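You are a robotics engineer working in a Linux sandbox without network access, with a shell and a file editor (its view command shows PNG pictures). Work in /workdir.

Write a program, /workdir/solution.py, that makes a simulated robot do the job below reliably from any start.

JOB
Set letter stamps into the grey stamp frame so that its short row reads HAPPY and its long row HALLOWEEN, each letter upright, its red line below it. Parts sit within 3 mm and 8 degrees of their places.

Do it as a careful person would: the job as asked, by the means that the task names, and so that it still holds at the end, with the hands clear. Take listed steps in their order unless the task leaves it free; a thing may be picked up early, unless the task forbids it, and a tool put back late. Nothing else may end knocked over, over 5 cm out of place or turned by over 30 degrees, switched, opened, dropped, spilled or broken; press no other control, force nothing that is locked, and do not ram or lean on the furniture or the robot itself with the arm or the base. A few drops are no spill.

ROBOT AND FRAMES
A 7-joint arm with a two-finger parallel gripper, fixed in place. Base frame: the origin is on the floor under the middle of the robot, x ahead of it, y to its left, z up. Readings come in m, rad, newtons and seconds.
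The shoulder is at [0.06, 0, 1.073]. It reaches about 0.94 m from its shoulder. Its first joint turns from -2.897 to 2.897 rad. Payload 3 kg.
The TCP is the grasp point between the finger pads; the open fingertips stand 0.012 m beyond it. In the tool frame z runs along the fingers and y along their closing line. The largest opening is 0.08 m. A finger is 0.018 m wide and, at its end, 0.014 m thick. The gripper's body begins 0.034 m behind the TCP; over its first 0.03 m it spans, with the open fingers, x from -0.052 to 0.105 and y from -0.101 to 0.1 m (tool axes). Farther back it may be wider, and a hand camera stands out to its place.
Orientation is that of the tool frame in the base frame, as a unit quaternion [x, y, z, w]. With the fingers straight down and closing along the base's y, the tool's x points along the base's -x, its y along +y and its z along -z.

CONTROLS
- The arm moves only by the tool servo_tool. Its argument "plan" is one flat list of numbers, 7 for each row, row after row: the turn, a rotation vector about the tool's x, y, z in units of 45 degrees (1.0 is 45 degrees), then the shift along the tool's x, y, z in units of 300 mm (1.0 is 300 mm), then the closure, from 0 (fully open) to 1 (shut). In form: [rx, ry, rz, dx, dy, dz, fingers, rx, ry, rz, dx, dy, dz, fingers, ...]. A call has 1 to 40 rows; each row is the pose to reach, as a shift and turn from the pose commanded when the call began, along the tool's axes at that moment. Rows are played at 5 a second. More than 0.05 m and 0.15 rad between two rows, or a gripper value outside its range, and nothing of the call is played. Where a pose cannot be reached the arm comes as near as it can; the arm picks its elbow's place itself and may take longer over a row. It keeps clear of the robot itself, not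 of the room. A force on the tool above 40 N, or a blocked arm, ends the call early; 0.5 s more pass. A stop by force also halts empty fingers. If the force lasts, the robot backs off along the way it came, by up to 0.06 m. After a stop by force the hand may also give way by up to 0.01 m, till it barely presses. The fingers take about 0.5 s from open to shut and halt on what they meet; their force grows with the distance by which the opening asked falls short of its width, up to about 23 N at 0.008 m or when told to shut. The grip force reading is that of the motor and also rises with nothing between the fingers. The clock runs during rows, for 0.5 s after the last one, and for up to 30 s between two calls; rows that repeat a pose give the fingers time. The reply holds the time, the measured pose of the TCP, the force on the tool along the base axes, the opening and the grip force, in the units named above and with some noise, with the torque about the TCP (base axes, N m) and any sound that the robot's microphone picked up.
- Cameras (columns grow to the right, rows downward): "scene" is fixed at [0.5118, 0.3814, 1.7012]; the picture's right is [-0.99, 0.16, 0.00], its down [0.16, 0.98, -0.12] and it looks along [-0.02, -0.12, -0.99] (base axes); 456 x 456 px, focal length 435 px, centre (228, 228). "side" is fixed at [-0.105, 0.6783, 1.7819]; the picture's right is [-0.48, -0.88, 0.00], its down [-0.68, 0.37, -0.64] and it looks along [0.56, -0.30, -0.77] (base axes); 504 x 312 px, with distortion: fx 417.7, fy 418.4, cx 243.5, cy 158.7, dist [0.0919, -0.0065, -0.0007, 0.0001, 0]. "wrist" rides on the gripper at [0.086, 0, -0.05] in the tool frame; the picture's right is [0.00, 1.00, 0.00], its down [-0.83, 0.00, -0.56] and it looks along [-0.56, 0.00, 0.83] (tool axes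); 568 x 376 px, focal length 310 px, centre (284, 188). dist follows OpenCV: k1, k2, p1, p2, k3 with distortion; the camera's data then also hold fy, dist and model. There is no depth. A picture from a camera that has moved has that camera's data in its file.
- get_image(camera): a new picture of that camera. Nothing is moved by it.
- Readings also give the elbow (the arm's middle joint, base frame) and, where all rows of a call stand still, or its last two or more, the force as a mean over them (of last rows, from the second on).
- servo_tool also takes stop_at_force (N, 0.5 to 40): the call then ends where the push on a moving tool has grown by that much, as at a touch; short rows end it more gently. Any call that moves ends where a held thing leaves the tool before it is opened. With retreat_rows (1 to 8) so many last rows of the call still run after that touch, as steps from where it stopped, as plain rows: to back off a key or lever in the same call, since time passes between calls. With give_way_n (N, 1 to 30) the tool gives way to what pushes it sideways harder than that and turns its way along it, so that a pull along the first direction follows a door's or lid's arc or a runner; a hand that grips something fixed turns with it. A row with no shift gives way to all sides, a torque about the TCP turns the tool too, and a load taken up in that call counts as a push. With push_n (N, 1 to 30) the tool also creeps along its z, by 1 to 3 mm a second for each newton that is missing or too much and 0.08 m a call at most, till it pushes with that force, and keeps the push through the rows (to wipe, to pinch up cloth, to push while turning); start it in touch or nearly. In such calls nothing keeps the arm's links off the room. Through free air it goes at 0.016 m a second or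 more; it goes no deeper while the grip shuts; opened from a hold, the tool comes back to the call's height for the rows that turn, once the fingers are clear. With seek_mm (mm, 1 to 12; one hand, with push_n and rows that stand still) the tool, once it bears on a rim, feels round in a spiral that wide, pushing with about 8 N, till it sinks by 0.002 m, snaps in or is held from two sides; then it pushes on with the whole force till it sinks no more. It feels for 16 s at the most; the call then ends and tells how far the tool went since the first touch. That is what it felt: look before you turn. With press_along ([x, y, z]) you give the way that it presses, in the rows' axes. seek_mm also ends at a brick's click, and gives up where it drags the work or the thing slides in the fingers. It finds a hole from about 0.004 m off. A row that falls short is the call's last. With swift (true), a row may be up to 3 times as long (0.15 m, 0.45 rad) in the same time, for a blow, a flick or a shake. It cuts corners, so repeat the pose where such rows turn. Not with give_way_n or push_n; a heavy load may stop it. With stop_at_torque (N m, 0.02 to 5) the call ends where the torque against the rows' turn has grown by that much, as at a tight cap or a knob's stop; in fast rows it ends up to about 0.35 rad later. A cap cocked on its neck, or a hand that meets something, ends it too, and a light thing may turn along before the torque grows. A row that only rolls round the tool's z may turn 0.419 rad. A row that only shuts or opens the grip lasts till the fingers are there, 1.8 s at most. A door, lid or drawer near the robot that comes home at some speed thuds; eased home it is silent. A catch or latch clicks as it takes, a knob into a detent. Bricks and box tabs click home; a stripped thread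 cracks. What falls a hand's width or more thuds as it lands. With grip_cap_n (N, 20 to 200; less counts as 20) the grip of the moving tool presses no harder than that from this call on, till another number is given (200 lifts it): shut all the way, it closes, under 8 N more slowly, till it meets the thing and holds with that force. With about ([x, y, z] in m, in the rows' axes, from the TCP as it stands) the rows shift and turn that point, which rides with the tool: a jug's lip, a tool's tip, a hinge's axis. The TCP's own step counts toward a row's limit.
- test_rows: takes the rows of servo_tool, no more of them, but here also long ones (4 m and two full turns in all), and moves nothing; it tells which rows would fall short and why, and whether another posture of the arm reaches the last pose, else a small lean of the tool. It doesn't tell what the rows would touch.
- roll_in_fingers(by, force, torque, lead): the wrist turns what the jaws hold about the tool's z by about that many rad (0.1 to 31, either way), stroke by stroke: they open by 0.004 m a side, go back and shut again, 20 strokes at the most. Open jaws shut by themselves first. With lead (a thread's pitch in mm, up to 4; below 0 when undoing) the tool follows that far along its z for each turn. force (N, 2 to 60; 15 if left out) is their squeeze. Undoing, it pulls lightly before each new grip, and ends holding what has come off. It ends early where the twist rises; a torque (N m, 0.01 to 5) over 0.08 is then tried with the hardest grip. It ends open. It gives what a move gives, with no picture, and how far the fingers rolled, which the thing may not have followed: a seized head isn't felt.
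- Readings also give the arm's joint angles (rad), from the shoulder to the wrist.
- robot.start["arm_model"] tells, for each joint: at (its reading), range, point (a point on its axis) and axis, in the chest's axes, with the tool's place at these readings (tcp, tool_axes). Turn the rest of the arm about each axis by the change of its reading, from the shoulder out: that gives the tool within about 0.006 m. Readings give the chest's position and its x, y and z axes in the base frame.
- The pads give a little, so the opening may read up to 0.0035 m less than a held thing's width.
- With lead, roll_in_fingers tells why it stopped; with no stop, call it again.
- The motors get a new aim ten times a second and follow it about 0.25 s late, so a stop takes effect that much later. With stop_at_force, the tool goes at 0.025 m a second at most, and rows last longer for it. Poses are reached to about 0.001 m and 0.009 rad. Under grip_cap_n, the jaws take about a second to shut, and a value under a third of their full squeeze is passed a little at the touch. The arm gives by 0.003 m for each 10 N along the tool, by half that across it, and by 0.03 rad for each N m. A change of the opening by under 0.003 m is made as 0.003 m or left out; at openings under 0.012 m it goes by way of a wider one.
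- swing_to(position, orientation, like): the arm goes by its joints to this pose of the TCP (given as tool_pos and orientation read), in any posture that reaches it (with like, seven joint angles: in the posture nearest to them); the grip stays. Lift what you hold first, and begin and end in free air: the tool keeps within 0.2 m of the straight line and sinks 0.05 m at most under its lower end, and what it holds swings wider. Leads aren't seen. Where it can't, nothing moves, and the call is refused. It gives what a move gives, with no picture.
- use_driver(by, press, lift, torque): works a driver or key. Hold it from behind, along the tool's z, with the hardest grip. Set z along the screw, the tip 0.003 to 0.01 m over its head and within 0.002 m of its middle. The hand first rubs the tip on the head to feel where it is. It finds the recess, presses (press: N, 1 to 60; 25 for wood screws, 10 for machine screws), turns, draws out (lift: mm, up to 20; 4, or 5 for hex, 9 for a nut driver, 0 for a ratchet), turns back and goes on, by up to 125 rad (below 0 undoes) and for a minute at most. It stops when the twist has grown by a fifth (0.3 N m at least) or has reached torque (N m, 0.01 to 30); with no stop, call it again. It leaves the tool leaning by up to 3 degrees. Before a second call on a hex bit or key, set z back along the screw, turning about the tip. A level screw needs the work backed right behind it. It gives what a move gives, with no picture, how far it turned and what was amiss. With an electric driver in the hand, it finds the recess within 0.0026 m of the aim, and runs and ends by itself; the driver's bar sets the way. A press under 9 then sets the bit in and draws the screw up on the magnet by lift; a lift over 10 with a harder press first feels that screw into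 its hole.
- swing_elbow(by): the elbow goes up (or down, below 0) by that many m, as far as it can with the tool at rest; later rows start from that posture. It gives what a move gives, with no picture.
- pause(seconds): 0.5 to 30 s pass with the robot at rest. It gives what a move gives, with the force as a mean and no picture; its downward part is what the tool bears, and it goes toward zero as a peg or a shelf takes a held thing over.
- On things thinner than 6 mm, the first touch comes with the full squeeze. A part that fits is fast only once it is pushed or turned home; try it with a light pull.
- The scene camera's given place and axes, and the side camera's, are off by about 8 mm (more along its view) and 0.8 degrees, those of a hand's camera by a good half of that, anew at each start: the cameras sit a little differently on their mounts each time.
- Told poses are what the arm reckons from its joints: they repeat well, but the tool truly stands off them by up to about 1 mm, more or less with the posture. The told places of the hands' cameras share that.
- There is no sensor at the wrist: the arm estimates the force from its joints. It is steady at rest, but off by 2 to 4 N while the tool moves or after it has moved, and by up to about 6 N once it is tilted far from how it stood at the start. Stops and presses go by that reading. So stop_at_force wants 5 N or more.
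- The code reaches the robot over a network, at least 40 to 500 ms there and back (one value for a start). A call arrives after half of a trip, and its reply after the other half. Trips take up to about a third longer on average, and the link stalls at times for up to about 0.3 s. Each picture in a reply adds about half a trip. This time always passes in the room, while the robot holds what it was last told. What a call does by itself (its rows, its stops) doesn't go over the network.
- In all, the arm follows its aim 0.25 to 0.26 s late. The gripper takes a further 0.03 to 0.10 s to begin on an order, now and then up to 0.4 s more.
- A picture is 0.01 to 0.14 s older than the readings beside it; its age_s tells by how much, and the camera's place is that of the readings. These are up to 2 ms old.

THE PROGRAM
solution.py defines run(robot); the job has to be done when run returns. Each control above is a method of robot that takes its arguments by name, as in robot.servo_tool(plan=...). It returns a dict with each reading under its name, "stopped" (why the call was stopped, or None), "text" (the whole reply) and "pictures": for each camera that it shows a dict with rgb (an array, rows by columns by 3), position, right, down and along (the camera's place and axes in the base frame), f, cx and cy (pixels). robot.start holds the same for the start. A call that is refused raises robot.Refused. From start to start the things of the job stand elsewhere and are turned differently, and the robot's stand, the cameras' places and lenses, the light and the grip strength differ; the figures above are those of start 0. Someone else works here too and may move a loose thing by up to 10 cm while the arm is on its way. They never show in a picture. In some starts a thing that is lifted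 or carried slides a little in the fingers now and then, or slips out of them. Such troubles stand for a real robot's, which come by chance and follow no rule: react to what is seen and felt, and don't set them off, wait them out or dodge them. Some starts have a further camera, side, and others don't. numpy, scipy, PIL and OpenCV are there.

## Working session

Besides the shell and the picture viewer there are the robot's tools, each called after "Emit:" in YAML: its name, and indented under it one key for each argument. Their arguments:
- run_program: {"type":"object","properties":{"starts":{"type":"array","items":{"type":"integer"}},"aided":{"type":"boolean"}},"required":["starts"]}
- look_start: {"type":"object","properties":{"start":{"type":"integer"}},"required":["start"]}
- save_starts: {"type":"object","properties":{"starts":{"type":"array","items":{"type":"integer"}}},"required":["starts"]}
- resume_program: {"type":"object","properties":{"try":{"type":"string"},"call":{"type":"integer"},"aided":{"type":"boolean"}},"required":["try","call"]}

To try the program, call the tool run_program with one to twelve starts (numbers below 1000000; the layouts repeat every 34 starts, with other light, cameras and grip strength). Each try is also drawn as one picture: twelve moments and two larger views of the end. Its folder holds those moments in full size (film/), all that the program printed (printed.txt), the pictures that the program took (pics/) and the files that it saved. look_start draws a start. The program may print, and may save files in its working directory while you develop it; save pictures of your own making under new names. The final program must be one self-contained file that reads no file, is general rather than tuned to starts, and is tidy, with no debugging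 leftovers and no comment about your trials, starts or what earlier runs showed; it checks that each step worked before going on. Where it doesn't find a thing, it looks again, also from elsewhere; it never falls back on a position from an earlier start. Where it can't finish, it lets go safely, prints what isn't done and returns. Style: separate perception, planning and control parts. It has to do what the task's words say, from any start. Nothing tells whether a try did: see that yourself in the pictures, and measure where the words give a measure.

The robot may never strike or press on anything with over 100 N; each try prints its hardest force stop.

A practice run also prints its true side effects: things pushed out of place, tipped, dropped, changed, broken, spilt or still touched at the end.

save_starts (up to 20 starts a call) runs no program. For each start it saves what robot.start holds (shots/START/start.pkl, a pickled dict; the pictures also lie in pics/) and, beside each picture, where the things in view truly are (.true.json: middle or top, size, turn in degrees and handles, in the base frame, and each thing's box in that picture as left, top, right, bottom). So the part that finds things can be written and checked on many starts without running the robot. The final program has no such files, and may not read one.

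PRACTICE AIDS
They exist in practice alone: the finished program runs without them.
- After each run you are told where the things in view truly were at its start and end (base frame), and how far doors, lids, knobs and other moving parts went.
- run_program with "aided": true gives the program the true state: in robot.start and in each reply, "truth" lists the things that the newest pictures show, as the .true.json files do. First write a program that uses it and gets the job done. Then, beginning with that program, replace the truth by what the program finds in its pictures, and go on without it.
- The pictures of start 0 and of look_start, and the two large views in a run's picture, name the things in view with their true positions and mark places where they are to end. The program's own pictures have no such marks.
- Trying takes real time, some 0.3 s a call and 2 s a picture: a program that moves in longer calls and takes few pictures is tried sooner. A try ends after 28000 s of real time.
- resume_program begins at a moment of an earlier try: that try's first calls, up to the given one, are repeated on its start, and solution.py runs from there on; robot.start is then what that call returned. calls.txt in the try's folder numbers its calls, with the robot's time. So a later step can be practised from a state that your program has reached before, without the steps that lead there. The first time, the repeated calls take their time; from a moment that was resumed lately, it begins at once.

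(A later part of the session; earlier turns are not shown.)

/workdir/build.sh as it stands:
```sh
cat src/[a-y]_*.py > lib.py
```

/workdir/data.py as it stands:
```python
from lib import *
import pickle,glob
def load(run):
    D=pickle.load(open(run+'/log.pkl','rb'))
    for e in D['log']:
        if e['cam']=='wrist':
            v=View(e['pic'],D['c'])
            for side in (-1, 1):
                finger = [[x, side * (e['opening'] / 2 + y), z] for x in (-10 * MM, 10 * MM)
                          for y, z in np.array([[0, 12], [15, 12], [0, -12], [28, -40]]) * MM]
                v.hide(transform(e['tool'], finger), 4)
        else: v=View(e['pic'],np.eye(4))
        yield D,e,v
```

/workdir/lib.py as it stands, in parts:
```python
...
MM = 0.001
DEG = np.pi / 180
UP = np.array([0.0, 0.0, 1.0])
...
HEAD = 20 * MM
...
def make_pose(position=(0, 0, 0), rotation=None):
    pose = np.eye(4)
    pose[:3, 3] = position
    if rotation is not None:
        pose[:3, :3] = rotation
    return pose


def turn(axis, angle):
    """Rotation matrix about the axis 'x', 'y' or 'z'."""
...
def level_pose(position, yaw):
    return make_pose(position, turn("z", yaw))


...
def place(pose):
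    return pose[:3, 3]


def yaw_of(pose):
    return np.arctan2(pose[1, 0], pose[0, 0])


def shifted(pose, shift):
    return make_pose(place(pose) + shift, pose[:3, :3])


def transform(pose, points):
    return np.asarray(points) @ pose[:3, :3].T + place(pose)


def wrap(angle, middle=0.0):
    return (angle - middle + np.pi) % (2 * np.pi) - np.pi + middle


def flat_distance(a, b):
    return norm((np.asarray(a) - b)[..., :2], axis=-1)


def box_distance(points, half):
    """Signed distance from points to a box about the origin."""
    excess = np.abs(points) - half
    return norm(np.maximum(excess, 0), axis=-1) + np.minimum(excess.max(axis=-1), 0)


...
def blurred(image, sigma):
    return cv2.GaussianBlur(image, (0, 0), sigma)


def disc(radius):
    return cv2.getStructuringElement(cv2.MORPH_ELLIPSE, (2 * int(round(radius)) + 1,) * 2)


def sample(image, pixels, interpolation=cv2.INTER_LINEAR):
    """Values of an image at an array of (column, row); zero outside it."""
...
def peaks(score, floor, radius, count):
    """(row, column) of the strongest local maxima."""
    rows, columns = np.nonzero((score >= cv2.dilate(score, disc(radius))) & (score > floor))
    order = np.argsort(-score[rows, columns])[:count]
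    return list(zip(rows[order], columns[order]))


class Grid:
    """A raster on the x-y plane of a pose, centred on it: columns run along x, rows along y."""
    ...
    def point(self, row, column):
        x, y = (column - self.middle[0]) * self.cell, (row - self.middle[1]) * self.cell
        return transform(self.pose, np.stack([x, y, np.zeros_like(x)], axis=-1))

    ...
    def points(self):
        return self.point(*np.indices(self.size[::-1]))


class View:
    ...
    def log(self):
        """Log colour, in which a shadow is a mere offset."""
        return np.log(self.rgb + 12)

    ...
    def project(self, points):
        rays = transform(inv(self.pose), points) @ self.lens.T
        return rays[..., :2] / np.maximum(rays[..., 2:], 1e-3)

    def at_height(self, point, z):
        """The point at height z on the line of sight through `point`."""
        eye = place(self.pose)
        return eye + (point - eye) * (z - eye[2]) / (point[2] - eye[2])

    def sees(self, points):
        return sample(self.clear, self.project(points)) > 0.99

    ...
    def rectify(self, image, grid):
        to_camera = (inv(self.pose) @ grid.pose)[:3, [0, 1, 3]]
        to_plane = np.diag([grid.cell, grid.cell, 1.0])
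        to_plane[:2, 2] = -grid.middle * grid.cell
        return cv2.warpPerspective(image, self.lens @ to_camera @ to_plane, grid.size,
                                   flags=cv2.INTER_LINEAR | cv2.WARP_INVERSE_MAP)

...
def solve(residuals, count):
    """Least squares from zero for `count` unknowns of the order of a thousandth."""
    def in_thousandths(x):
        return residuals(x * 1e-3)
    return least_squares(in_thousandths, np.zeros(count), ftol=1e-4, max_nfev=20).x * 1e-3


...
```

View /workdir/v/a.png

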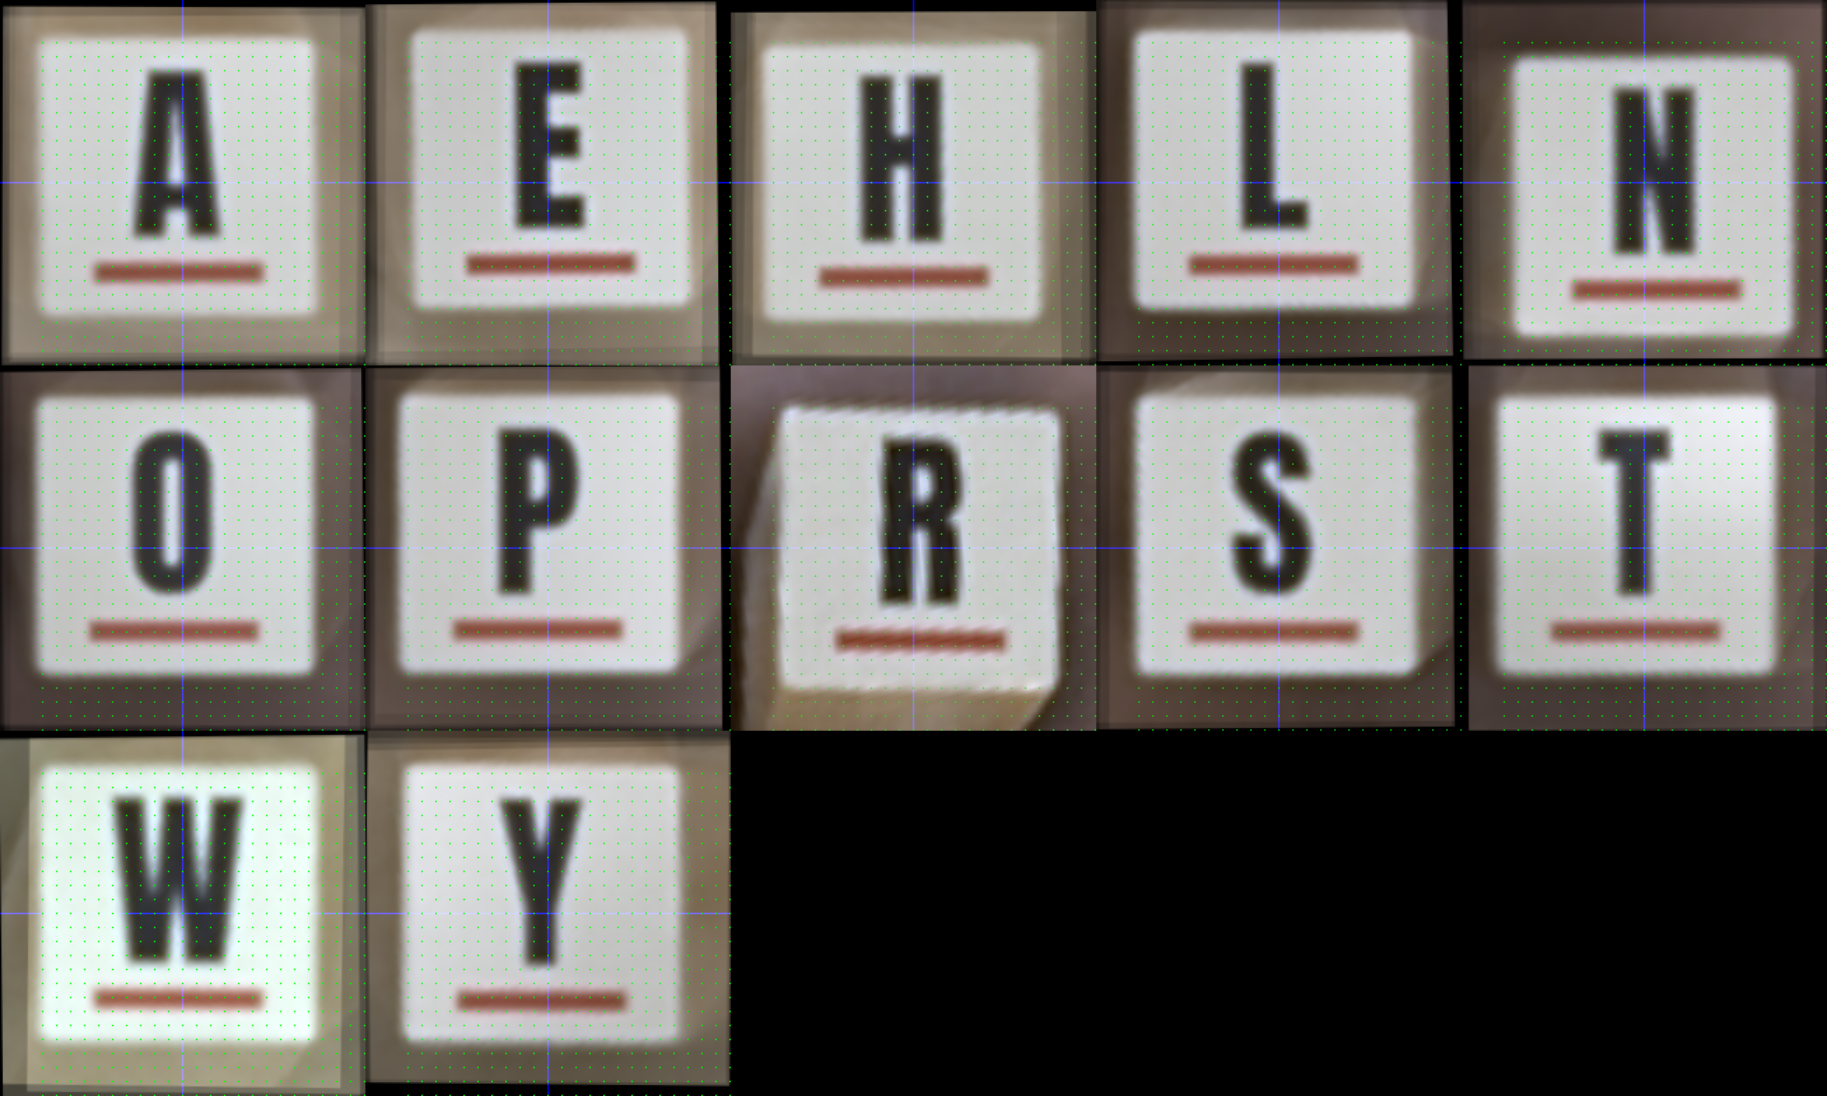

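```bash
cd /workdir; cat > fitglyph.py <<'E'
from lib import *
import pickle,sys
A=pickle.load(open('avg.pkl','rb'))
G={'A':[[-20,-58,-8,58],[20,-58,8,58],[-15,-28,15,-28]],
'E':[[-12,-58,-12,58],[-12,48,14,48],[-12,2,13,2],[-12,-48,15,-48]],
'H':[[-18,-58,-18,58],[18,-58,18,58],[-18,4,18,4]],
'L':[[-12,-58,-12,58],[-12,-50,15,-50]],
'N':[[-18,-58,-18,58],[18,-58,18,58],[-16,58,16,-58]],
'O':[[-17,-32,-17,32,-12,45,0,49,12,45,17,32,17,-32,12,-45,0,-49,-12,-45,-17,-32]],
'P':[[-16,-58,-16,58],[-16,49,4,49,15,43,19,24,15,4,4,-2,-16,-2]],
'R':[[-17,-58,-17,58],[-17,49,4,49,15,43,18,26,14,10,2,4,-17,4],[2,4,13,-2,17,-16,17,-58]],
'B':[[-17,-58,-17,58],[-17,49,4,49,14,43,17,28,13,12,2,6,-17,6],[2,6,14,-2,18,-22,15,-43,4,-49,-17,-49]],
'S':[[16,32,11,45,0,49,-12,45,-16,28,-8,10,9,-7,17,-28,12,-45,0,-49,-12,-45,-17,-24]],
'T':[[0,-58,0,58],[-16,48,16,48]],
'W':[[-36,58,-23,-58],[-16,-58,-1,58],[1,58,16,-58],[23,-58,36,58]],
'Y':[[-19,58,0,-15,19,58],[0,-15,0,-58]]}
g=Grid(np.eye(4),.009,.0002);P=g.points[...,:2]*1e4
def draw(S,w=11,y0=16,hh=58.5):
    d=np.full(P.shape[:2],1e3);Q=P-[0,y0]
    for s in S:
        s=np.reshape(s,(-1,2)).astype(float)
        for a,b in zip(s,s[1:]):
            t=np.clip((Q-a)@(b-a)/((b-a)@(b-a)),0,1);d=np.minimum(d,norm(Q-a-t[...,None]*(b-a),axis=2))
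    return np.clip(.5-np.maximum(d-w,np.abs(Q[...,1])-hh)/2,0,1)
def line(): return np.clip(.5-box_distance(P-[0,-68],np.array([60,7]))/2,0,1)
for k,S in G.items():
    if k.lower() not in A: continue
    a=A[k.lower()].astype(float); x0=np.concatenate(S).astype(float); cuts=np.cumsum([len(s) for s in S])[:-1]
    free=np.abs(x0)!=58
    def res(x,out=False):
        q=P@turn('z',x[2]/100)[:2,:2].T+x[:2]+130
        I=np.stack([ndimage.map_coordinates(a[...,c],[q[...,1],q[...,0]],order=1).ravel() for c in range(3)],1)/200
        xs=x0+x[7:]*free
        B=np.stack([np.ones(I.shape[0]),P[...,0].ravel(),P[...,1].ravel(),ndimage.gaussian_filter(draw(np.split(xs,cuts),11,16+x[5],58.5+x[6]),1.5+x[3]/2).ravel(),ndimage.gaussian_filter(line(),1.5+x[3]/2).ravel()],1)
        c=np.linalg.lstsq(B,I,rcond=None)[0]
        if out: return xs,c
        return np.r_[(B@c-I).ravel(),x[7:]*.1,x[4]]
    r=least_squares(res,np.zeros(7+len(x0)),max_nfev=25);xs,c=res(r.x,True)
    print(f'"{k}":',[np.round(s).astype(int).tolist() for s in np.split(xs,cuts)],',#',r.x[[3,5,6]].round(1),r.fun.std().round(3),c[3:].round(2).tolist())
E
python3 fitglyph.py
```

```text
"A": [[-22, -58, -11, 58], [18, -58, 7, 58], [-15, -30, 15, -30]] ,# [-0.4  0.9  0.3] 0.035 [[-0.76, -0.78, -0.8], [-0.32, -0.6, -0.68]]
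"E": [[-13, -58, -13, 58], [-12, 49, 13, 48], [-12, 2, 11, 2], [-12, -48, 15, -48]] ,# [-0.6  0.9  0.2] 0.026 [[-0.79, -0.82, -0.84], [-0.34, -0.64, -0.72]]
"H": [[-19, -58, -19, 58], [16, -58, 15, 58], [-18, 5, 16, 5]] ,# [-0.5  0.9  0.3] 0.02 [[-0.78, -0.81, -0.83], [-0.32, -0.62, -0.69]]
"L": [[-11, -58, -12, 58], [-12, -53, 14, -51]] ,# [-0.4  0.9  0.3] 0.016 [[-0.79, -0.81, -0.84], [-0.32, -0.62, -0.69]]
"N": [[-18, -58, -17, 58], [16, -58, 18, 58], [-20, 58, 20, -58]] ,# [-0.2  1.   0.2] 0.033 [[-0.75, -0.77, -0.79], [-0.32, -0.63, -0.7]]
"O": [[-19, -30, -19, 33, -15, 43, -1, 51, 11, 42, 15, 33, 15, -32, 11, -42, -2, -52, -14, -43, -18, -35]] ,# [-0.6  0.9 -1.3] 0.022 [[-0.73, -0.75, -0.76], [-0.28, -0.58, -0.63]]
"P": [[-17, -58, -17, 58], [-16, 49, 4, 50, 14, 42, 18, 24, 14, 3, 7, -1, -16, -2]] ,# [-0.4  0.8  0.2] 0.018 [[-0.79, -0.81, -0.84], [-0.32, -0.61, -0.69]]
"R": [[-16, -58, -15, 58], [-15, 48, 5, 51, 16, 45, 20, 23, 13, 8, 5, 4, -15, 5], [6, 4, 12, 0, 17, -14, 16, -58]] ,# [-0.4  1.1  0.2] 0.032 [[-0.8, -0.83, -0.87], [-0.32, -0.63, -0.71]]
"S": [[15, 35, 11, 43, -3, 53, -16, 41, -18, 26, -12, 14, 12, -9, 17, -27, 13, -42, 0, -54, -15, -41, -18, -25]] ,# [-0.2  0.8 -1.6] 0.03 [[-0.77, -0.8, -0.85], [-0.32, -0.6, -0.7]]
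"T": [[-1, -58, -1, 58], [-17, 48, 14, 48]] ,# [-0.2  0.9  0.1] 0.025 [[-0.78, -0.8, -0.81], [-0.28, -0.54, -0.6]]
"W": [[-37, 58, -24, -58], [-20, -58, 2, 58], [-4, 58, 18, -58], [21, -58, 35, 58]] ,# [-0.2  0.7  0.4] 0.054 [[-0.85, -0.92, -0.92], [-0.36, -0.74, -0.81]]
"Y": [[-21, 58, -2, -17, 17, 58], [-2, -15, -1, -58]] ,# [-0.4  1.   0.5] 0.028 [[-0.77, -0.79, -0.81], [-0.32, -0.6, -0.67]]
```

```bash
cd /workdir; cat > src/d_letters.py <<'E'
# ======================================================================================
# Perception: the printed faces of standing stamps
# ======================================================================================

# The type face as pen strokes (x, y, x, y, ...) in tenths of a millimetre. It includes letters
# that the words don't need, so that they aren't taken for ones that they do.
GLYPHS = {
    "A": [[-22, -58, -11, 58], [18, -58, 7, 58], [-15, -30, 15, -30]],
    "B": [[-17, -58, -17, 58], [-17, 49, 4, 50, 14, 43, 17, 28, 13, 12, 2, 7, -17, 7],
          [2, 7, 14, -2, 18, -22, 15, -43, 4, -50, -17, -49]],
    "E": [[-13, -58, -13, 58], [-12, 49, 13, 49], [-12, 2, 11, 2], [-12, -48, 15, -48]],
    "H": [[-19, -58, -19, 58], [16, -58, 16, 58], [-18, 5, 16, 5]],
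    "L": [[-12, -58, -12, 58], [-12, -52, 14, -52]],
    "N": [[-18, -58, -18, 58, 17, -58, 17, 58]],
    "O": [[-19, -32, -19, 33, -15, 43, -2, 51, 11, 43, 15, 33, 15, -32, 11, -43, -2, -51,
           -15, -43, -19, -32]],
    "P": [[-17, -58, -17, 58], [-16, 49, 4, 50, 14, 42, 18, 24, 14, 3, 7, -1, -16, -2]],
    "R": [[-16, -58, -16, 58], [-16, 49, 5, 50, 15, 44, 19, 24, 13, 8, 5, 4, -16, 5],
          [5, 4, 12, 0, 17, -14, 17, -58]],
    "S": [[15, 35, 11, 43, -3, 52, -16, 41, -18, 26, -12, 14, 12, -9, 17, -27, 13, -42, 0, -52,
           -15, -41, -18, -25]],
    "T": [[-1, -58, -1, 58], [-17, 48, 14, 48]],
    "W": [[-37, 58, -24, -58], [-18, -58, -1, 58, 16, -58], [22, -58, 35, 58]],
    "Y": [[-21, 58, -2, -17, 17, 58], [-2, -15, -2, -58]],
}
LETTERS = "".join(GLYPHS)
FACE_HALF = 8.5 * MM
FACE_CELL = 0.5 * MM


@lru_cache
def printed_faces():
    """Darkness and redness of each letter's face."""
    points = Grid(np.eye(4), FACE_HALF, FACE_CELL).points[..., :2] / (0.1 * MM)
    line = np.clip(0.5 - box_distance(points - [0, -68], np.array([60, 7])) / 5, 0, 1)
    points, faces = points - [0, 17], []
    for strokes in GLYPHS.values():
        distance = np.full(line.shape, np.inf)
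        for stroke in strokes:
            corners = np.reshape(stroke, (-1, 2))
            for a, b in zip(corners, corners[1:]):
                along = np.clip((points - a) @ (b - a) / ((b - a) @ (b - a)), 0, 1)
                nearest = a + along[..., None] * (b - a)
                distance = np.minimum(distance, norm(points - nearest, axis=2))
        ink = np.clip(0.5 - np.maximum(distance - 11, np.abs(points[..., 1]) - 59) / 5, 0, 1)
        faces.append(np.dstack([0.8 * ink + 0.62 * line, 0.04 * ink + 0.45 * line]))
    return np.array(faces)


def unit_patterns(patches):
    """Two-channel patches as unit vectors, free of an even or evenly sloping light."""
    size = patches.shape[-2]
    basis = np.vstack([np.ones(size * size), np.indices((size, size)).reshape(2, -1) - size // 2])
    basis /= norm(basis, axis=1, keepdims=True)
    flat = patches.reshape(len(patches), -1, 2)
    flat = (flat - basis.T @ (basis @ flat)).reshape(len(patches), -1)
    return flat / (norm(flat, axis=1, keepdims=True) + 1e-6)


def face_templates(resolution):
    sigma = 0.75 * MM / FACE_CELL / np.maximum(resolution, 0.4)
    return ndimage.gaussian_filter(printed_faces(), (0, sigma[1], sigma[0], 0), mode="constant")


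def face_patterns(view, faces, cell=FACE_CELL):
    points = Grid(np.eye(4), FACE_HALF, FACE_CELL).points
    step = round(cell / FACE_CELL)
    points = points[step - 1::step, step - 1::step]
    rgb = sample(view.rgb, view.project(np.array([transform(face, points) for face in faces])),
                 cv2.INTER_CUBIC)
    rgb /= rgb.mean(axis=(1, 2), keepdims=True) + 1
    return unit_patterns(np.stack([-rgb[..., 1], 1.5 * (rgb[..., 0] - rgb[..., 1])], axis=-1))


@dataclass
class Face:
    pose: np.ndarray    # middle of the face, at the height that its apparent size tells
    letter: str
    score: float        # correlation with that letter
    margin: float       # how much worse the next best letter fits, as a ratio of squared errors
    resolution: float


def read_face(view, pose):
    """Aligns a roughly placed face with the letter that fits it best."""
    def moved(x):
        sight = place(view.pose) - place(pose)
        return shifted(pose @ level_pose([x[0] * MM, x[1] * MM, 0], x[2] / 6), sight * x[3] / 6)
    templates = unit_patterns(face_templates(view.resolution(pose)))
    for probe in (0.8, 0.6, 0.4, 0.25, 0.25, 0.25):
        steps = np.vstack([np.zeros(4), probe * np.eye(4), -probe * np.eye(4)])
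        patterns = face_patterns(view, [moved(step) for step in steps])
        slopes = (patterns[1:5] - patterns[5:]).T / (2 * probe)
        gaps = (templates - patterns[0]).T
        changes = np.linalg.solve(slopes.T @ slopes + 1e-3 * np.eye(4), slopes.T @ gaps)
        errors = ((gaps - slopes @ changes) ** 2).sum(axis=0)
        best, second = np.argsort(errors)[:2]
        pose = moved(np.clip(changes[:, best], -probe * 1.5, probe * 1.5))
    return Face(pose, LETTERS[best], 1 - errors[best] / 2, errors[second] / errors[best],
                view.resolution(pose).min())


def find_faces(view, centre, half):
    """Printed faces that look up, at about the height of `centre` and within `half` of it."""
    grid = Grid(make_pose(centre), half, MM)
    green = view.rectify(view.log[..., 1], grid)
    darkness = blurred(cv2.morphologyEx(green, cv2.MORPH_BLACKHAT, disc(6)), 2.5)
    darkness *= cv2.erode(view.rectify(view.clear, grid), disc(7))
    faces = []
    for peak in peaks(darkness, 0.15, 7, 70):
        spot = grid.point(*peak)
        resolution = view.resolution(make_pose(spot))
        if resolution.min() < 0.6:
            continue
        any_letter = face_templates(resolution.min() * np.array([0.6, 0.6])).mean(axis=0)
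        guesses = [level_pose(spot, yaw) @ make_pose([0, y * MM, 0])
                   for yaw in np.arange(0, 360, 15) * DEG for y in (-4.5, -3, -1.5, 0, 1.5)]
        scores = face_patterns(view, guesses, MM) @ unit_patterns(any_letter[None, 1::2, 1::2])[0]
        if scores.max() < 0.55:
            continue
        face = read_face(view, guesses[scores.argmax()])
        corners = transform(face.pose, np.array(list(product((-7, 7), (-8, 8), [0]))) * MM)
        is_new = all(norm(view.at_height(place(other.pose), centre[2]) - spot) > 0.6 * HEAD
                     for other in faces)
        if face.score > 0.85 and is_new and view.sees(corners).all():
            faces.append(face)
    return faces


E
sh build.sh; cat > t5.py <<'E'
from data import *
import time,sys
rows=[];tt=[]
for run in sorted(glob.glob('runs/007*')):
    T={}
    for D,e,v in load(run):
        for t in e['truth']:
            if 'letter' in t['name']: T[t['name'],tuple(t['centre'])]=t
    T=list(T.values())
    for i,(D,e,v) in enumerate(load(run)):
        if e['cam']!='wrist': continue
        z=D['frame'][2,3]+.022;t0=time.time()
        F=find_faces(v,v.at_height(transform(v.pose,UP),z),.25);tt.append(time.time()-t0)
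        used=set()
        for t in T:
            if t['tilt']: continue
            p=level_pose(t['centre'][:2]+[t['foot_top_z'][1]-.756+D['frame'][2,3]],t['yaw']*DEG)
            m=[k for k,f in enumerate(F) if norm(v.at_height(place(f.pose),p[2,3])-place(p))<.008]
            if m:
                f=F[m[0]];used.add(m[0])
                rows.append([f.resolution,f.score,f.margin,f.letter==t['name'][7].upper(),*(v.at_height(place(f.pose),p[2,3])-place(p))[:2]*1000,(f.pose[2,3]-p[2,3])*1000,wrap(yaw_of(f.pose)-yaw_of(p))/DEG])
                if not rows[-1][3]: print('wrong',run,i,t['name'],f.letter,np.round(rows[-1],2))
            elif v.sees(Grid(p,.01,.01).points).all() and v.resolution(p).min()>.8: print('miss',run,i,t['name'],v.resolution(p).round(2),v.project(place(p)).round())
        for k,f in enumerate(F):
            if k not in used and not (f.letter=='B' and f.score>.95): print('extra',run,i,f.letter,round(f.score,2),round(f.margin,2),round(f.resolution,2),place(f.pose).round(3))
R=np.array(rows);print(np.mean(tt))
for lo,hi in ((0,.7),(.7,.9),(.9,1.1),(1.1,1.4),(1.4,1.8),(1.8,9)):
    r=R[(R[:,0]>=lo)&(R[:,0]<hi)]
    print(lo,len(r),'score',np.percentile(r[:,1],[0,5,50]).round(3),'margin',np.percentile(r[:,2],[0,5,50]).round(2),r[:,3].mean().round(3),'mean',r[:,4:].mean(0).round(2),'sd',r[:,4:].std(0).round(2),'max',np.abs(r[:,4:]).max(0).round(1))
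E
python3 t5.py
```

```text
extra runs/007_start1 4 W 0.86 1.29 0.5 [0.519 0.284 0.76 ]
extra runs/007_start1 7 W 0.87 1.94 0.84 [0.354 0.51  0.798]
wrong runs/007_start1 12 letter n stamp H [ 1.27  0.97  1.28  0.    1.03  0.91 -5.81 -1.01]
extra runs/007_start1 13 W 0.86 1.77 0.77 [0.465 0.376 0.797]
wrong runs/007_start1 14 letter l stamp T [ 1.41  0.85  1.16  0.    0.19  0.92 -3.62  1.23]
wrong runs/007_start1 15 letter n stamp H [ 1.37  0.97  1.29  0.    0.48  0.96 -3.11 -1.05]
extra runs/007_start1 15 W 0.86 1.66 0.72 [0.468 0.404 0.8  ]
wrong runs/007_start1 16 letter n stamp H [ 1.48  0.97  1.14  0.    0.91  0.75 -4.5  -1.07]
miss runs/007_start1 17 letter a stamp [1.91 2.02] [528. 127.]
extra runs/007_start1 17 W 0.86 1.78 0.74 [0.432 0.476 0.797]
wrong runs/007_start1 18 letter n stamp H [ 1.42  0.97  1.17  0.    0.53  0.64 -5.72 -1.04]
wrong runs/007_start1 19 letter l stamp T [ 2.52  0.86  1.67  0.    0.    0.57 -0.7   1.38]
extra runs/007_start1 19 B 0.88 1.16 0.68 [0.338 0.257 0.792]
wrong runs/007_start1 21 letter l stamp T [  0.55   0.92   1.66   0.    -1.93   0.64 -10.47   2.54]
miss runs/007_start1 25 letter e stamp [2.06 1.97] [288. 150.]
wrong runs/007_start1 27 letter l stamp T [ 1.65  0.86  1.49  0.    0.58 -0.24 -1.87  1.89]
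miss runs/007_start1 27 letter w stamp [1.96 2.08] [285. 149.]
wrong runs/007_start1 29 letter l stamp T [ 1.9   0.86  1.35  0.    0.02 -0.23 -1.56  1.87]
extra runs/007_start1 33 Y 0.86 1.35 0.73 [0.32  0.941 0.755]
extra runs/007_start1 35 B 0.86 1.05 0.79 [0.272 0.59  0.759]
miss runs/007_start1 39 letter l stamp [0.85 1.49] [538. 290.]
miss runs/007_start12 4 letter a stamp [1.62 1.13] [510. 141.]
miss runs/007_start12 5 letter e stamp [1.72 1.75] [456.  46.]
wrong runs/007_start12 6 letter e stamp T [ 0.62  0.88  1.08  0.   -1.39  2.38 -3.78  1.02]
miss runs/007_start12 8 letter a stamp [1.38 1.6 ] [ 54. 185.]
wrong runs/007_start12 10 letter n stamp H [ 1.41  0.96  1.26  0.   -0.67  1.52 -4.66 -0.36]
wrong runs/007_start12 11 letter n stamp H [ 1.73  0.97  1.13  0.   -0.47  1.45 -2.14 -0.31]
wrong runs/007_start12 12 letter n stamp H [ 1.31  0.96  1.07  0.   -0.23  0.88 -5.64 -0.34]
wrong runs/007_start12 14 letter n stamp H [ 1.57  0.97  1.12  0.   -0.69  1.32 -3.97 -0.38]
wrong runs/007_start12 16 letter l stamp T [ 1.46  0.86  1.39  0.   -0.22  1.45 -2.44  2.39]
wrong runs/007_start12 16 letter n stamp H [ 1.4   0.96  1.08  0.   -0.08  1.01 -6.69 -0.48]
wrong runs/007_start12 18 letter n stamp H [ 0.89  0.97  1.28  0.    0.25 -0.35 -6.62 -0.54]
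wrong runs/007_start12 19 letter l stamp T [ 0.82  0.87  1.88  0.   -0.27  0.36 -5.41  2.64]
extra runs/007_start12 19 W 0.86 1.94 0.95 [0.579 0.37  0.797]
extra runs/007_start12 19 B 0.85 1.08 0.4 [0.33  0.526 0.697]
miss runs/007_start12 23 letter p stamp [1.3 1.6] [151. 244.]
miss runs/007_start12 25 letter a stamp [2.11 1.93] [286. 150.]
wrong runs/007_start12 25 letter l stamp T [ 0.74  0.87  1.43  0.   -0.97 -1.05 -7.5   3.57]
wrong runs/007_start12 27 letter l stamp T [ 1.06  0.87  1.3   0.   -0.71 -0.76 -4.01  2.65]
extra runs/007_start12 27 B 0.87 1.06 0.56 [0.292 0.708 0.773]
miss runs/007_start12 30 letter e stamp [0.87 1.16] [226. 326.]
miss runs/007_start12 31 letter p stamp [2.05 1.98] [283. 151.]
miss runs/007_start12 32 letter y stamp [1.17 1.3 ] [272. 235.]
wrong runs/007_start12 33 letter l stamp T [ 1.91  0.86  1.35  0.    0.53 -0.28 -1.11  2.26]
extra runs/007_start12 33 B 0.87 1.05 0.72 [0.233 0.79  0.79 ]
extra runs/007_start12 37 A 0.85 1.1 0.81 [0.2   0.734 0.796]
miss runs/007_start12 39 letter t stamp [1.92 2.13] [286. 150.]
miss runs/007_start12 40 letter e stamp [1.46 1.45] [283. 149.]
extra runs/007_start12 40 B 0.85 1.03 0.66 [0.126 0.655 0.742]
extra runs/007_start22 3 W 0.86 1.31 0.83 [0.472 0.615 0.775]
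extra runs/007_start22 4 W 0.86 1.6 0.75 [0.533 0.431 0.822]
wrong runs/007_start22 6 letter h stamp N [ 0.65  0.97  1.    0.    1.03  2.63 -4.74  0.89]
extra runs/007_start22 6 E 0.86 1.22 0.43 [0.415 0.831 0.711]
extra runs/007_start22 7 W 0.89 1.73 0.76 [0.439 0.537 0.793]
extra runs/007_start22 7 W 0.86 1.83 1.07 [0.474 0.508 0.796]
extra runs/007_start22 7 W 0.85 1.68 0.91 [0.463 0.52  0.799]
extra runs/007_start22 10 W 0.86 1.25 1.1 [0.556 0.33  0.754]
wrong runs/007_start22 12 letter l stamp T [ 1.39  0.87  1.22  0.   -0.06  2.14 -5.61  2.27]
extra runs/007_start22 12 R 0.99 2.69 1.58 [0.694 0.326 0.778]
wrong runs/007_start22 13 letter l stamp T [ 1.9   0.88  1.31  0.    0.01  2.07 -2.35  1.72]
extra runs/007_start22 13 R 0.99 3.75 2.55 [0.695 0.326 0.779]
wrong runs/007_start22 16 letter l stamp T [ 1.45  0.89  1.27  0.   -0.11  2.12 -5.37  2.13]
extra runs/007_start22 16 R 0.99 2.62 1.69 [0.695 0.326 0.778]
extra runs/007_start22 19 W 0.86 1.88 0.96 [0.482 0.582 0.801]
extra runs/007_start22 21 W 0.88 1.7 0.77 [0.261 0.423 0.796]
extra runs/007_start22 23 W 0.86 1.72 0.88 [0.347 0.227 0.791]
extra runs/007_start22 25 A 0.86 1.17 0.57 [0.215 0.636 0.768]
extra runs/007_start22 27 B 0.86 1.05 0.81 [0.14  0.575 0.782]
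miss runs/007_start22 36 letter t stamp [1.47 1.43] [285. 152.]
miss runs/007_start22 39 letter t stamp [1.02 1.09] [305. 342.]
extra runs/007_start22 39 W 0.9 1.9 0.81 [0.366 0.628 0.789]
extra runs/007_start22 39 W 0.89 2.0 0.9 [0.35  0.645 0.79 ]
miss runs/007_start7 8 letter w stamp [1.23 1.48] [477. 250.]
wrong runs/007_start7 12 letter n stamp H [ 1.27  0.94  1.24  0.   -0.78  1.71 -2.71 -0.05]
miss runs/007_start7 13 letter e stamp [1.39 1.61] [440. 210.]
wrong runs/007_start7 13 letter n stamp H [ 1.53  0.94  1.12  0.   -0.64  1.38 -0.61 -0.03]
miss runs/007_start7 14 letter h stamp [0.95 0.96] [340. 316.]
wrong runs/007_start7 14 letter n stamp H [ 1.22  0.92  1.26  0.   -0.26  1.35 -2.88 -0.06]
wrong runs/007_start7 15 letter n stamp H [ 1.66  0.94  1.14  0.   -0.15  0.85 -1.11 -0.24]
wrong runs/007_start7 16 letter n stamp H [ 1.51  0.93  1.1   0.   -0.16  1.   -2.93 -0.24]
wrong runs/007_start7 18 letter n stamp H [ 1.4   0.93  1.2   0.    0.08  0.95 -2.74 -0.25]
miss runs/007_start7 37 letter l stamp [1.13 1.46] [324. 255.]
miss runs/007_start7 38 letter l stamp [1.42 1.44] [285. 152.]
miss runs/007_start7 40 letter a stamp [1.52 1.94] [521.  49.]
miss runs/007_start7 40 letter l stamp [1.46 1.6 ] [358. 120.]
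0.7527876297632853
0 34 score [0.882 0.895 0.959] margin [1.   1.07 1.98] 0.912 mean [-0.46  1.29 -3.92 -0.04] sd [1.17 1.63 2.37 0.74] max [ 2.9  4.2 10.5  2.5]
0.7 51 score [0.869 0.884 0.964] margin [1.11 1.29 2.15] 0.941 mean [-0.17  0.79 -3.49 -3.28] sd [ 1.12  1.39  2.08 24.84] max [  3.8   3.4   8.  178.9]
0.9 64 score [0.866 0.907 0.97 ] margin [1.12 1.31 2.32] 0.984 mean [-0.22  0.56 -2.42  0.25] sd [0.9  1.14 1.65 0.61] max [2.3 2.7 6.9 2.7]
1.1 139 score [0.853 0.91  0.966] margin [1.07 1.23 2.95] 0.95 mean [-0.01  0.87 -2.44 -2.5 ] sd [ 0.79  0.8   1.35 21.33] max [  3.6   2.3   6.7 179. ]
1.4 179 score [0.852 0.926 0.968] margin [1.1  1.18 3.03] 0.927 mean [ 0.2   0.98 -2.03  0.08] sd [ 0.62  0.72  1.2  18.98] max [  3.7   3.3   5.7 180. ]
1.8 107 score [0.855 0.899 0.978] margin [1.05 1.25 3.77] 0.963 mean [ 0.25  1.03 -0.87 -3.18] sd [ 0.69  0.67  0.6  24.33] max [  3.9   2.4   2.3 179.9]
```

```bash
cd /workdir; cat > t6.py <<'E'
from data import *
C=[('1',25,288,150),('1',27,285,149),('1',17,528,127),('12',25,286,150),('12',31,283,151),('12',39,286,150),('12',5,456,46),('22',36,285,152),('7',38,285,152),('7',13,440,210),('7',40,358,120),('12',40,283,149)]
o=[]
for s,i,u,w in C:
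    D=pickle.load(open(f'runs/007_start{s}/log.pkl','rb'))
    o.append(cv2.resize(D['log'][i]['pic']['rgb'][w-35:w+35,u-35:u+35],(280,280),interpolation=cv2.INTER_NEAREST))
for s,i in [('1',16),('12',11),('7',15),('22',13),('7',16),('1',13)]:
    for k,(D,e,v) in enumerate(load(f'runs/007_start{s}')):
        if k==i:
            t=[t for t in e['truth'] if t['name']=='letter n stamp'][0];u,w=v.project(np.array(t['centre'])+[0,0,.017]).astype(int)
            o.append(cv2.resize(np.pad(e['pic']['rgb'],((35,35),(35,35),(0,0)))[w:w+70,u:u+70],(280,280),interpolation=cv2.INTER_NEAREST))
cv2.imwrite('v/a.png',np.vstack([np.hstack(o[k:k+6]) for k in (0,6,12)])[...,::-1])
E
python3 t6.py
```

```text
(no output)
```

View /workdir/v/a.png

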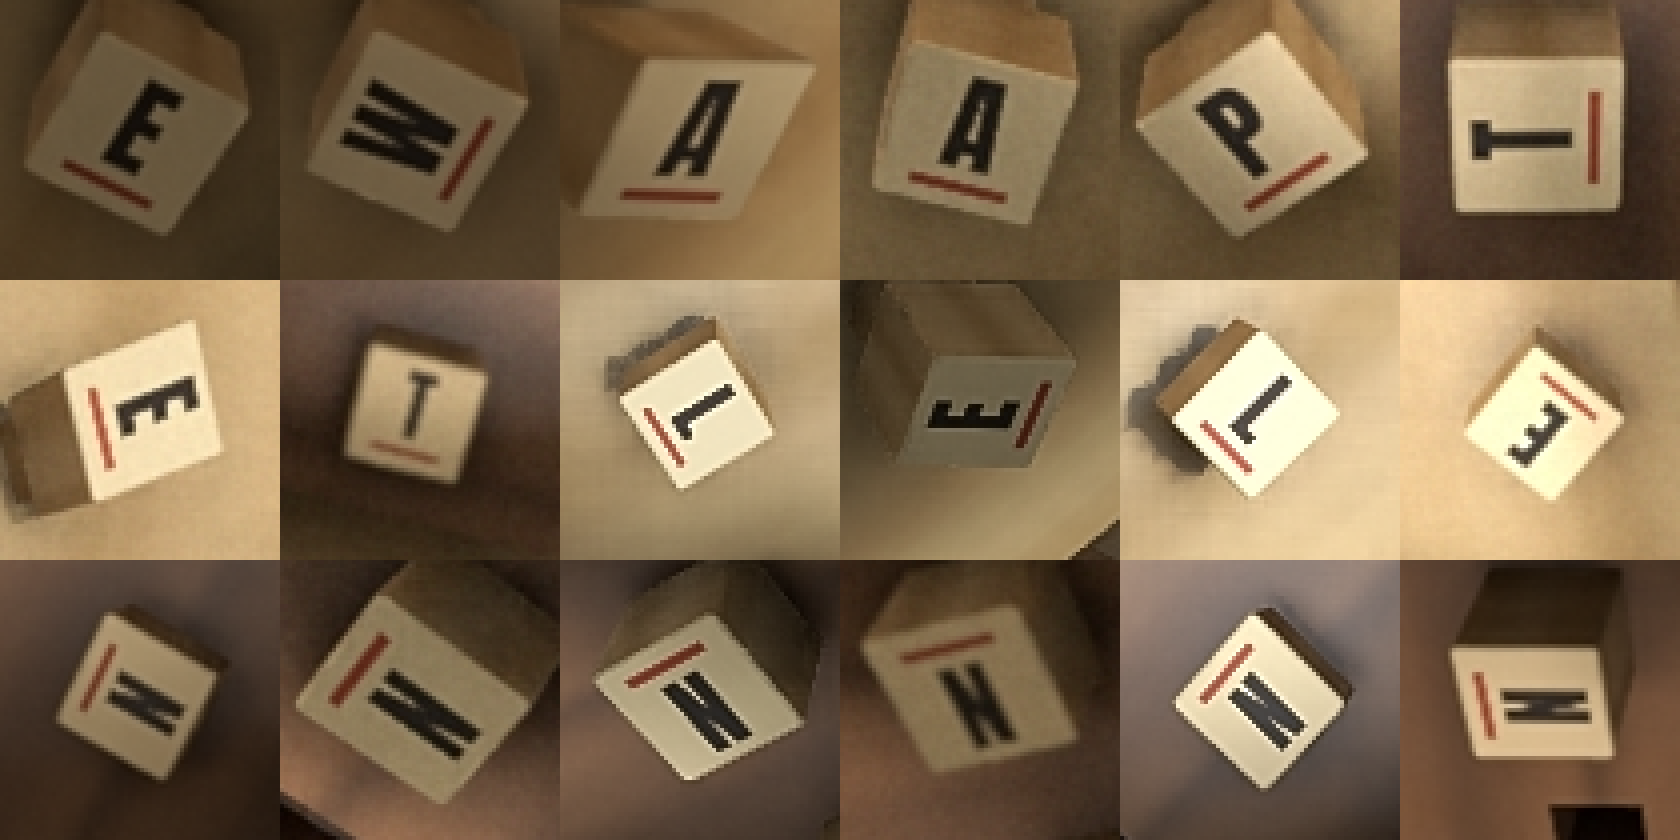

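```bash
cd /workdir; python3 - <<'E'
s=open('src/d_letters.py').read()
a=s.index('def face_templates'); 
s=s[:a]+'''def face_templates(resolution):
    sigma = 0.6 * MM / FACE_CELL / np.maximum(resolution, 0.3)
    return ndimage.gaussian_filter(printed_faces(), (0, sigma[1], sigma[0], 0), mode="constant")


def face_colours(view, faces, step=1):
    points = Grid(np.eye(4), FACE_HALF, FACE_CELL).points[step - 1::step, step - 1::step]
    pixels = view.project(np.array([transform(face, points) for face in faces]))
    return np.maximum(sample(view.rgb, pixels, cv2.INTER_CUBIC), 0) + 1


def darkness_and_redness(rgb):
    rgb = rgb / rgb.mean(axis=(1, 2), keepdims=True)
    return np.stack([-rgb[..., 1], 1.5 * (rgb[..., 0] - rgb[..., 1])], axis=-1)


@dataclass
class Face:
    pose: np.ndarray    # middle of the face, at the height that its apparent size tells
    letter: str
    score: float        # correlation with that letter
    margin: float       # how much worse the next best letter fits, as a ratio of squared errors
    resolution: float


def read_face(view, pose):
    """Aligns a roughly placed face with the letter that fits it best, whatever blur and gamma."""
    def moved(x):
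        sight = place(view.pose) - place(pose)
        return shifted(pose @ level_pose([x[0] * MM, x[1] * MM, 0], x[2] / 6), sight * x[3] / 12)
    templates = unit_patterns(face_templates(view.resolution(pose)))
    for probe in (0.6, 0.4, 0.25, 0.25, 0.25):
        steps = np.vstack([np.zeros(4), probe * np.eye(4), -probe * np.eye(4)])
        rgb = face_colours(view, [moved(step) for step in steps])
        rgb = np.concatenate([rgb, [rgb[0] ** 1.5, blurred(rgb[0], 0.8)]])
        patterns = unit_patterns(darkness_and_redness(rgb))
        slopes = np.vstack([(patterns[1:5] - patterns[5:9]) / (2 * probe),
                            patterns[9:] - patterns[0]]).T
        gaps = (templates - patterns[0]).T
        changes = np.linalg.solve(slopes.T @ slopes + 5e-4 * np.eye(6), slopes.T @ gaps)
        errors = ((gaps - slopes @ changes) ** 2).sum(axis=0)
        best, second = np.argsort(errors)[:2]
        pose = moved(np.clip(changes[:, best], -2 * probe, 2 * probe))
    return Face(pose, LETTERS[best], 1 - errors[best] / 2, errors[second] / errors[best],
                view.resolution(pose).min())


def rough_face(view, spot):
    """The pose of a face round a dark spot, turned by its red line; None if there is none."""
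    resolution = view.resolution(make_pose(spot))
    if resolution.min() < 0.6:
        return None

    def best_of(guesses, templates):
        stress_line = [1, 3]
        patterns = unit_patterns(darkness_and_redness(face_colours(view, guesses, 2)) * stress_line)
        scores = (patterns @ unit_patterns(templates[:, 1::2, 1::2] * stress_line).T).max(axis=1)
        return guesses[scores.argmax()], scores.max()
    pose, score = best_of([level_pose(spot, yaw) @ make_pose([0, y * MM, 0])
                           for yaw in np.arange(0, 360, 15) * DEG for y in range(-5, 4)],
                          face_templates(np.array([0.7, 0.7])).mean(axis=0, keepdims=True))
    if score < 0.45:
        return None
    pose, score = best_of([pose @ level_pose([x * MM / 2, y * MM / 2, 0], yaw * 6 * DEG)
                           for x, y, yaw in product(range(-3, 4), range(-1, 2), range(-2, 3))],
                          face_templates(np.minimum(resolution, 1.2)))
    return pose if score > 0.6 else None


def find_faces(view, centre, half):
    """Printed faces that look up, at about the height of `centre` and within `half` of it."""
    grid = Grid(make_pose(centre), half, MM)
    green = view.rectify(view.log[..., 1], grid)
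    darkness = blurred(cv2.morphologyEx(green, cv2.MORPH_BLACKHAT, disc(6)), 2.5)
    darkness *= cv2.erode(view.rectify(view.clear, grid), disc(6))
    faces = []
    for peak in peaks(darkness, 0.1, 7, 80):
        spot = grid.point(*peak)
        if any(norm(view.at_height(place(f.pose), centre[2]) - spot) < 0.6 * HEAD for f in faces):
            continue
        pose = rough_face(view, spot)
        if pose is not None:
            face = read_face(view, pose)
            corners = transform(face.pose, np.array(list(product((-7, 7), (-8, 8), [0]))) * MM)
            if face.score > 0.93 and view.sees(corners).all():
                faces.append(face)
    return faces


'''
open('src/d_letters.py','w').write(s)
E
sh build.sh
cat > t7.py <<'E'
from data import *
P={}
for run in sorted(glob.glob('runs/007*')):
    for D,e,v in load(run):
        if e['cam']!='wrist': continue
        for f in find_faces(v,v.at_height(transform(v.pose,UP),.778),.13):
            m=[t for t in e['truth'] if 'letter' in t['name'] and flat_distance(t['centre'],place(f.pose))<.012]
            k=m[0]['name'][7].upper() if m else f.letter
            if not m and k not in 'BR': continue
            z=(m[0]['foot_top_z'][1] if m else .782)-.756+D['frame'][2,3]
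            p=level_pose(v.at_height(place(f.pose),z),yaw_of(f.pose))
            im=sample(v.rgb,v.project(Grid(p,.011,.0001).points),cv2.INTER_LANCZOS4)
            w=np.percentile(im[30:-30,30:-30,1],70)
            if w<235: P.setdefault(k,[]).append((f.resolution*(.6 if '22' in run[-3:] else 1),im/w))
out=[];A={}
for k,L in sorted(P.items()):
    L.sort(key=lambda a:-a[0]);L=[l for l in L if l[0]>.75*L[0][0]][:8]
    a=np.mean([l[1] for l in L],0);g=a[...,1].astype(np.float32);A[k]=a
    m=(g<(np.percentile(g[60:190,80:140],8)+1)/2+.03).astype(np.uint8);m[:62]=0;m[195:]=0;m[:,:40]=0;m[:,180:]=0
    cs=[cv2.approxPolyDP(c,1.7,True)[:,0] for c in cv2.findContours(m,cv2.RETR_LIST,cv2.CHAIN_APPROX_NONE)[0]]
    print(k,len(L),round(L[0][0],1),[(c-110).ravel().tolist() for c in cs])
    b=cv2.resize((a*200).clip(0,255).astype(np.uint8),None,fx=2,fy=2);cv2.polylines(b,[c*2 for c in cs],True,(0,255,0));out.append(b[::-1,90:350])
pickle.dump(A,open('avg.pkl','wb'))
out+=[out[0]*0]*(14-len(out))
cv2.imwrite('v/a.png',np.vstack([np.hstack(out[i:i+7]) for i in (0,7)])[...,::-1])
E
python3 t7.py
```

```text
A 8 2.1 [[-4, -6, 0, -6, 4, -2, 1, 42, -2, 48, -6, 44, -8, -3], [-29, -42, -32, -36, -21, 74, 15, 75, 19, 61, 28, -40, 25, -42, 9, -41, 6, -25, 3, -22, -6, -22, -10, -26, -11, -39, -14, -42]]
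B 2 2.6 [[-3, 30, 2, 31, 5, 35, 5, 55, 0, 59, -7, 54, -7, 34], [-4, -22, 3, -21, 7, -16, 7, 6, 1, 14, -7, 10, -7, -18], [-25, -42, -28, -40, -27, 74, -25, 76, 1, 76, 16, 73, 23, 67, 26, 60, 27, 38, 18, 24, 18, 21, 25, 15, 28, 4, 26, -26, 18, -38, 8, -42]]
E 7 2.5 [[-22, -41, -24, -39, -24, 73, -21, 76, 18, 76, 22, 72, 22, 58, 20, 55, 1, 55, -1, 53, -2, 33, 3, 29, 19, 29, 21, 12, 19, 9, 1, 9, -2, 6, -2, -17, 1, -20, 23, -21, 23, -40]]
H 7 2.5 [[23, -42, 10, -42, 5, -39, 5, 9, 0, 13, -8, 9, -8, -39, -10, -41, -29, -40, -30, 73, -27, 76, -8, 74, -8, 36, -5, 32, 0, 32, 5, 36, 5, 74, 25, 76, 27, 73, 26, -40]]
L 8 2.5 [[21, -42, -22, -42, -23, 74, -20, 76, -1, 74, -1, -20, 2, -24, 21, -23, 23, -25, 23, -40]]
N 6 2.5 [[-26, -42, -29, -40, -29, 73, -26, 76, -9, 76, -5, 73, -1, 45, 5, 31, 7, 35, 7, 74, 25, 76, 28, 74, 27, -40, 25, -42, 5, -40, -2, 3, -6, 5, -8, -2, -7, -38, -10, -42]]
O 4 2.6 [[-4, -21, 0, -21, 4, -16, 5, 0, 4, 52, -1, 56, -8, 51, -9, 46, -8, -17], [-11, -40, -20, -35, -28, -23, -29, 52, -21, 69, -14, 73, 4, 74, 16, 69, 21, 64, 25, 53, 25, -19, 19, -32, 12, -38]]
P 8 2.4 [[-4, 25, 1, 25, 6, 32, 6, 49, 1, 55, -6, 53, -6, 27], [-26, -42, -28, -40, -28, 74, -26, 76, 10, 75, 22, 67, 27, 55, 26, 21, 17, 8, 7, 5, -1, 6, -6, 2, -6, -40, -8, -42]]
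R 4 2.5 [[-1, 31, 7, 36, 7, 50, 0, 56, -5, 51, -5, 36], [-27, -42, -28, 74, -26, 76, 19, 74, 27, 63, 29, 47, 28, 30, 20, 20, 27, 9, 28, -39, 21, -42, 6, -41, 5, 7, -1, 12, -5, 8, -4, -40, -7, -42]]
S 6 2.0 [[-3, -40, -19, -35, -27, -21, -28, -2, -26, 1, -10, 1, -8, -1, -8, -16, -4, -21, 2, -21, 5, -18, 6, -7, 0, 6, -24, 30, -28, 48, -26, 60, -19, 70, -9, 74, 5, 74, 19, 67, 23, 60, 25, 44, 21, 42, 6, 43, 5, 50, 1, 55, -4, 55, -8, 51, -8, 45, -2, 36, 21, 14, 26, 0, 26, -16, 18, -35, 8, -40]]
T 4 1.9 [[-10, -42, -13, -39, -11, 49, -14, 54, -25, 56, -26, 73, -21, 76, 19, 76, 23, 73, 24, 58, 9, 52, 11, -37, 7, -42]]
W 4 2.5 [[31, -41, 7, -41, 5, -39, 4, -13, -1, 1, -5, -8, -7, -39, -9, -41, -34, -40, -46, 62, -45, 75, -30, 76, -25, 73, -23, 31, -19, 17, -14, 23, -12, 72, -8, 76, 8, 75, 13, 25, 17, 16, 20, 26, 23, 72, 26, 76, 44, 75, 35, -21]]
Y 5 2.0 [[-10, -42, -13, -38, -12, -2, -30, 74, -13, 76, -9, 73, -6, 48, -1, 44, 2, 49, 5, 73, 23, 76, 26, 71, 9, 0, 9, -40, 7, -42]]
```

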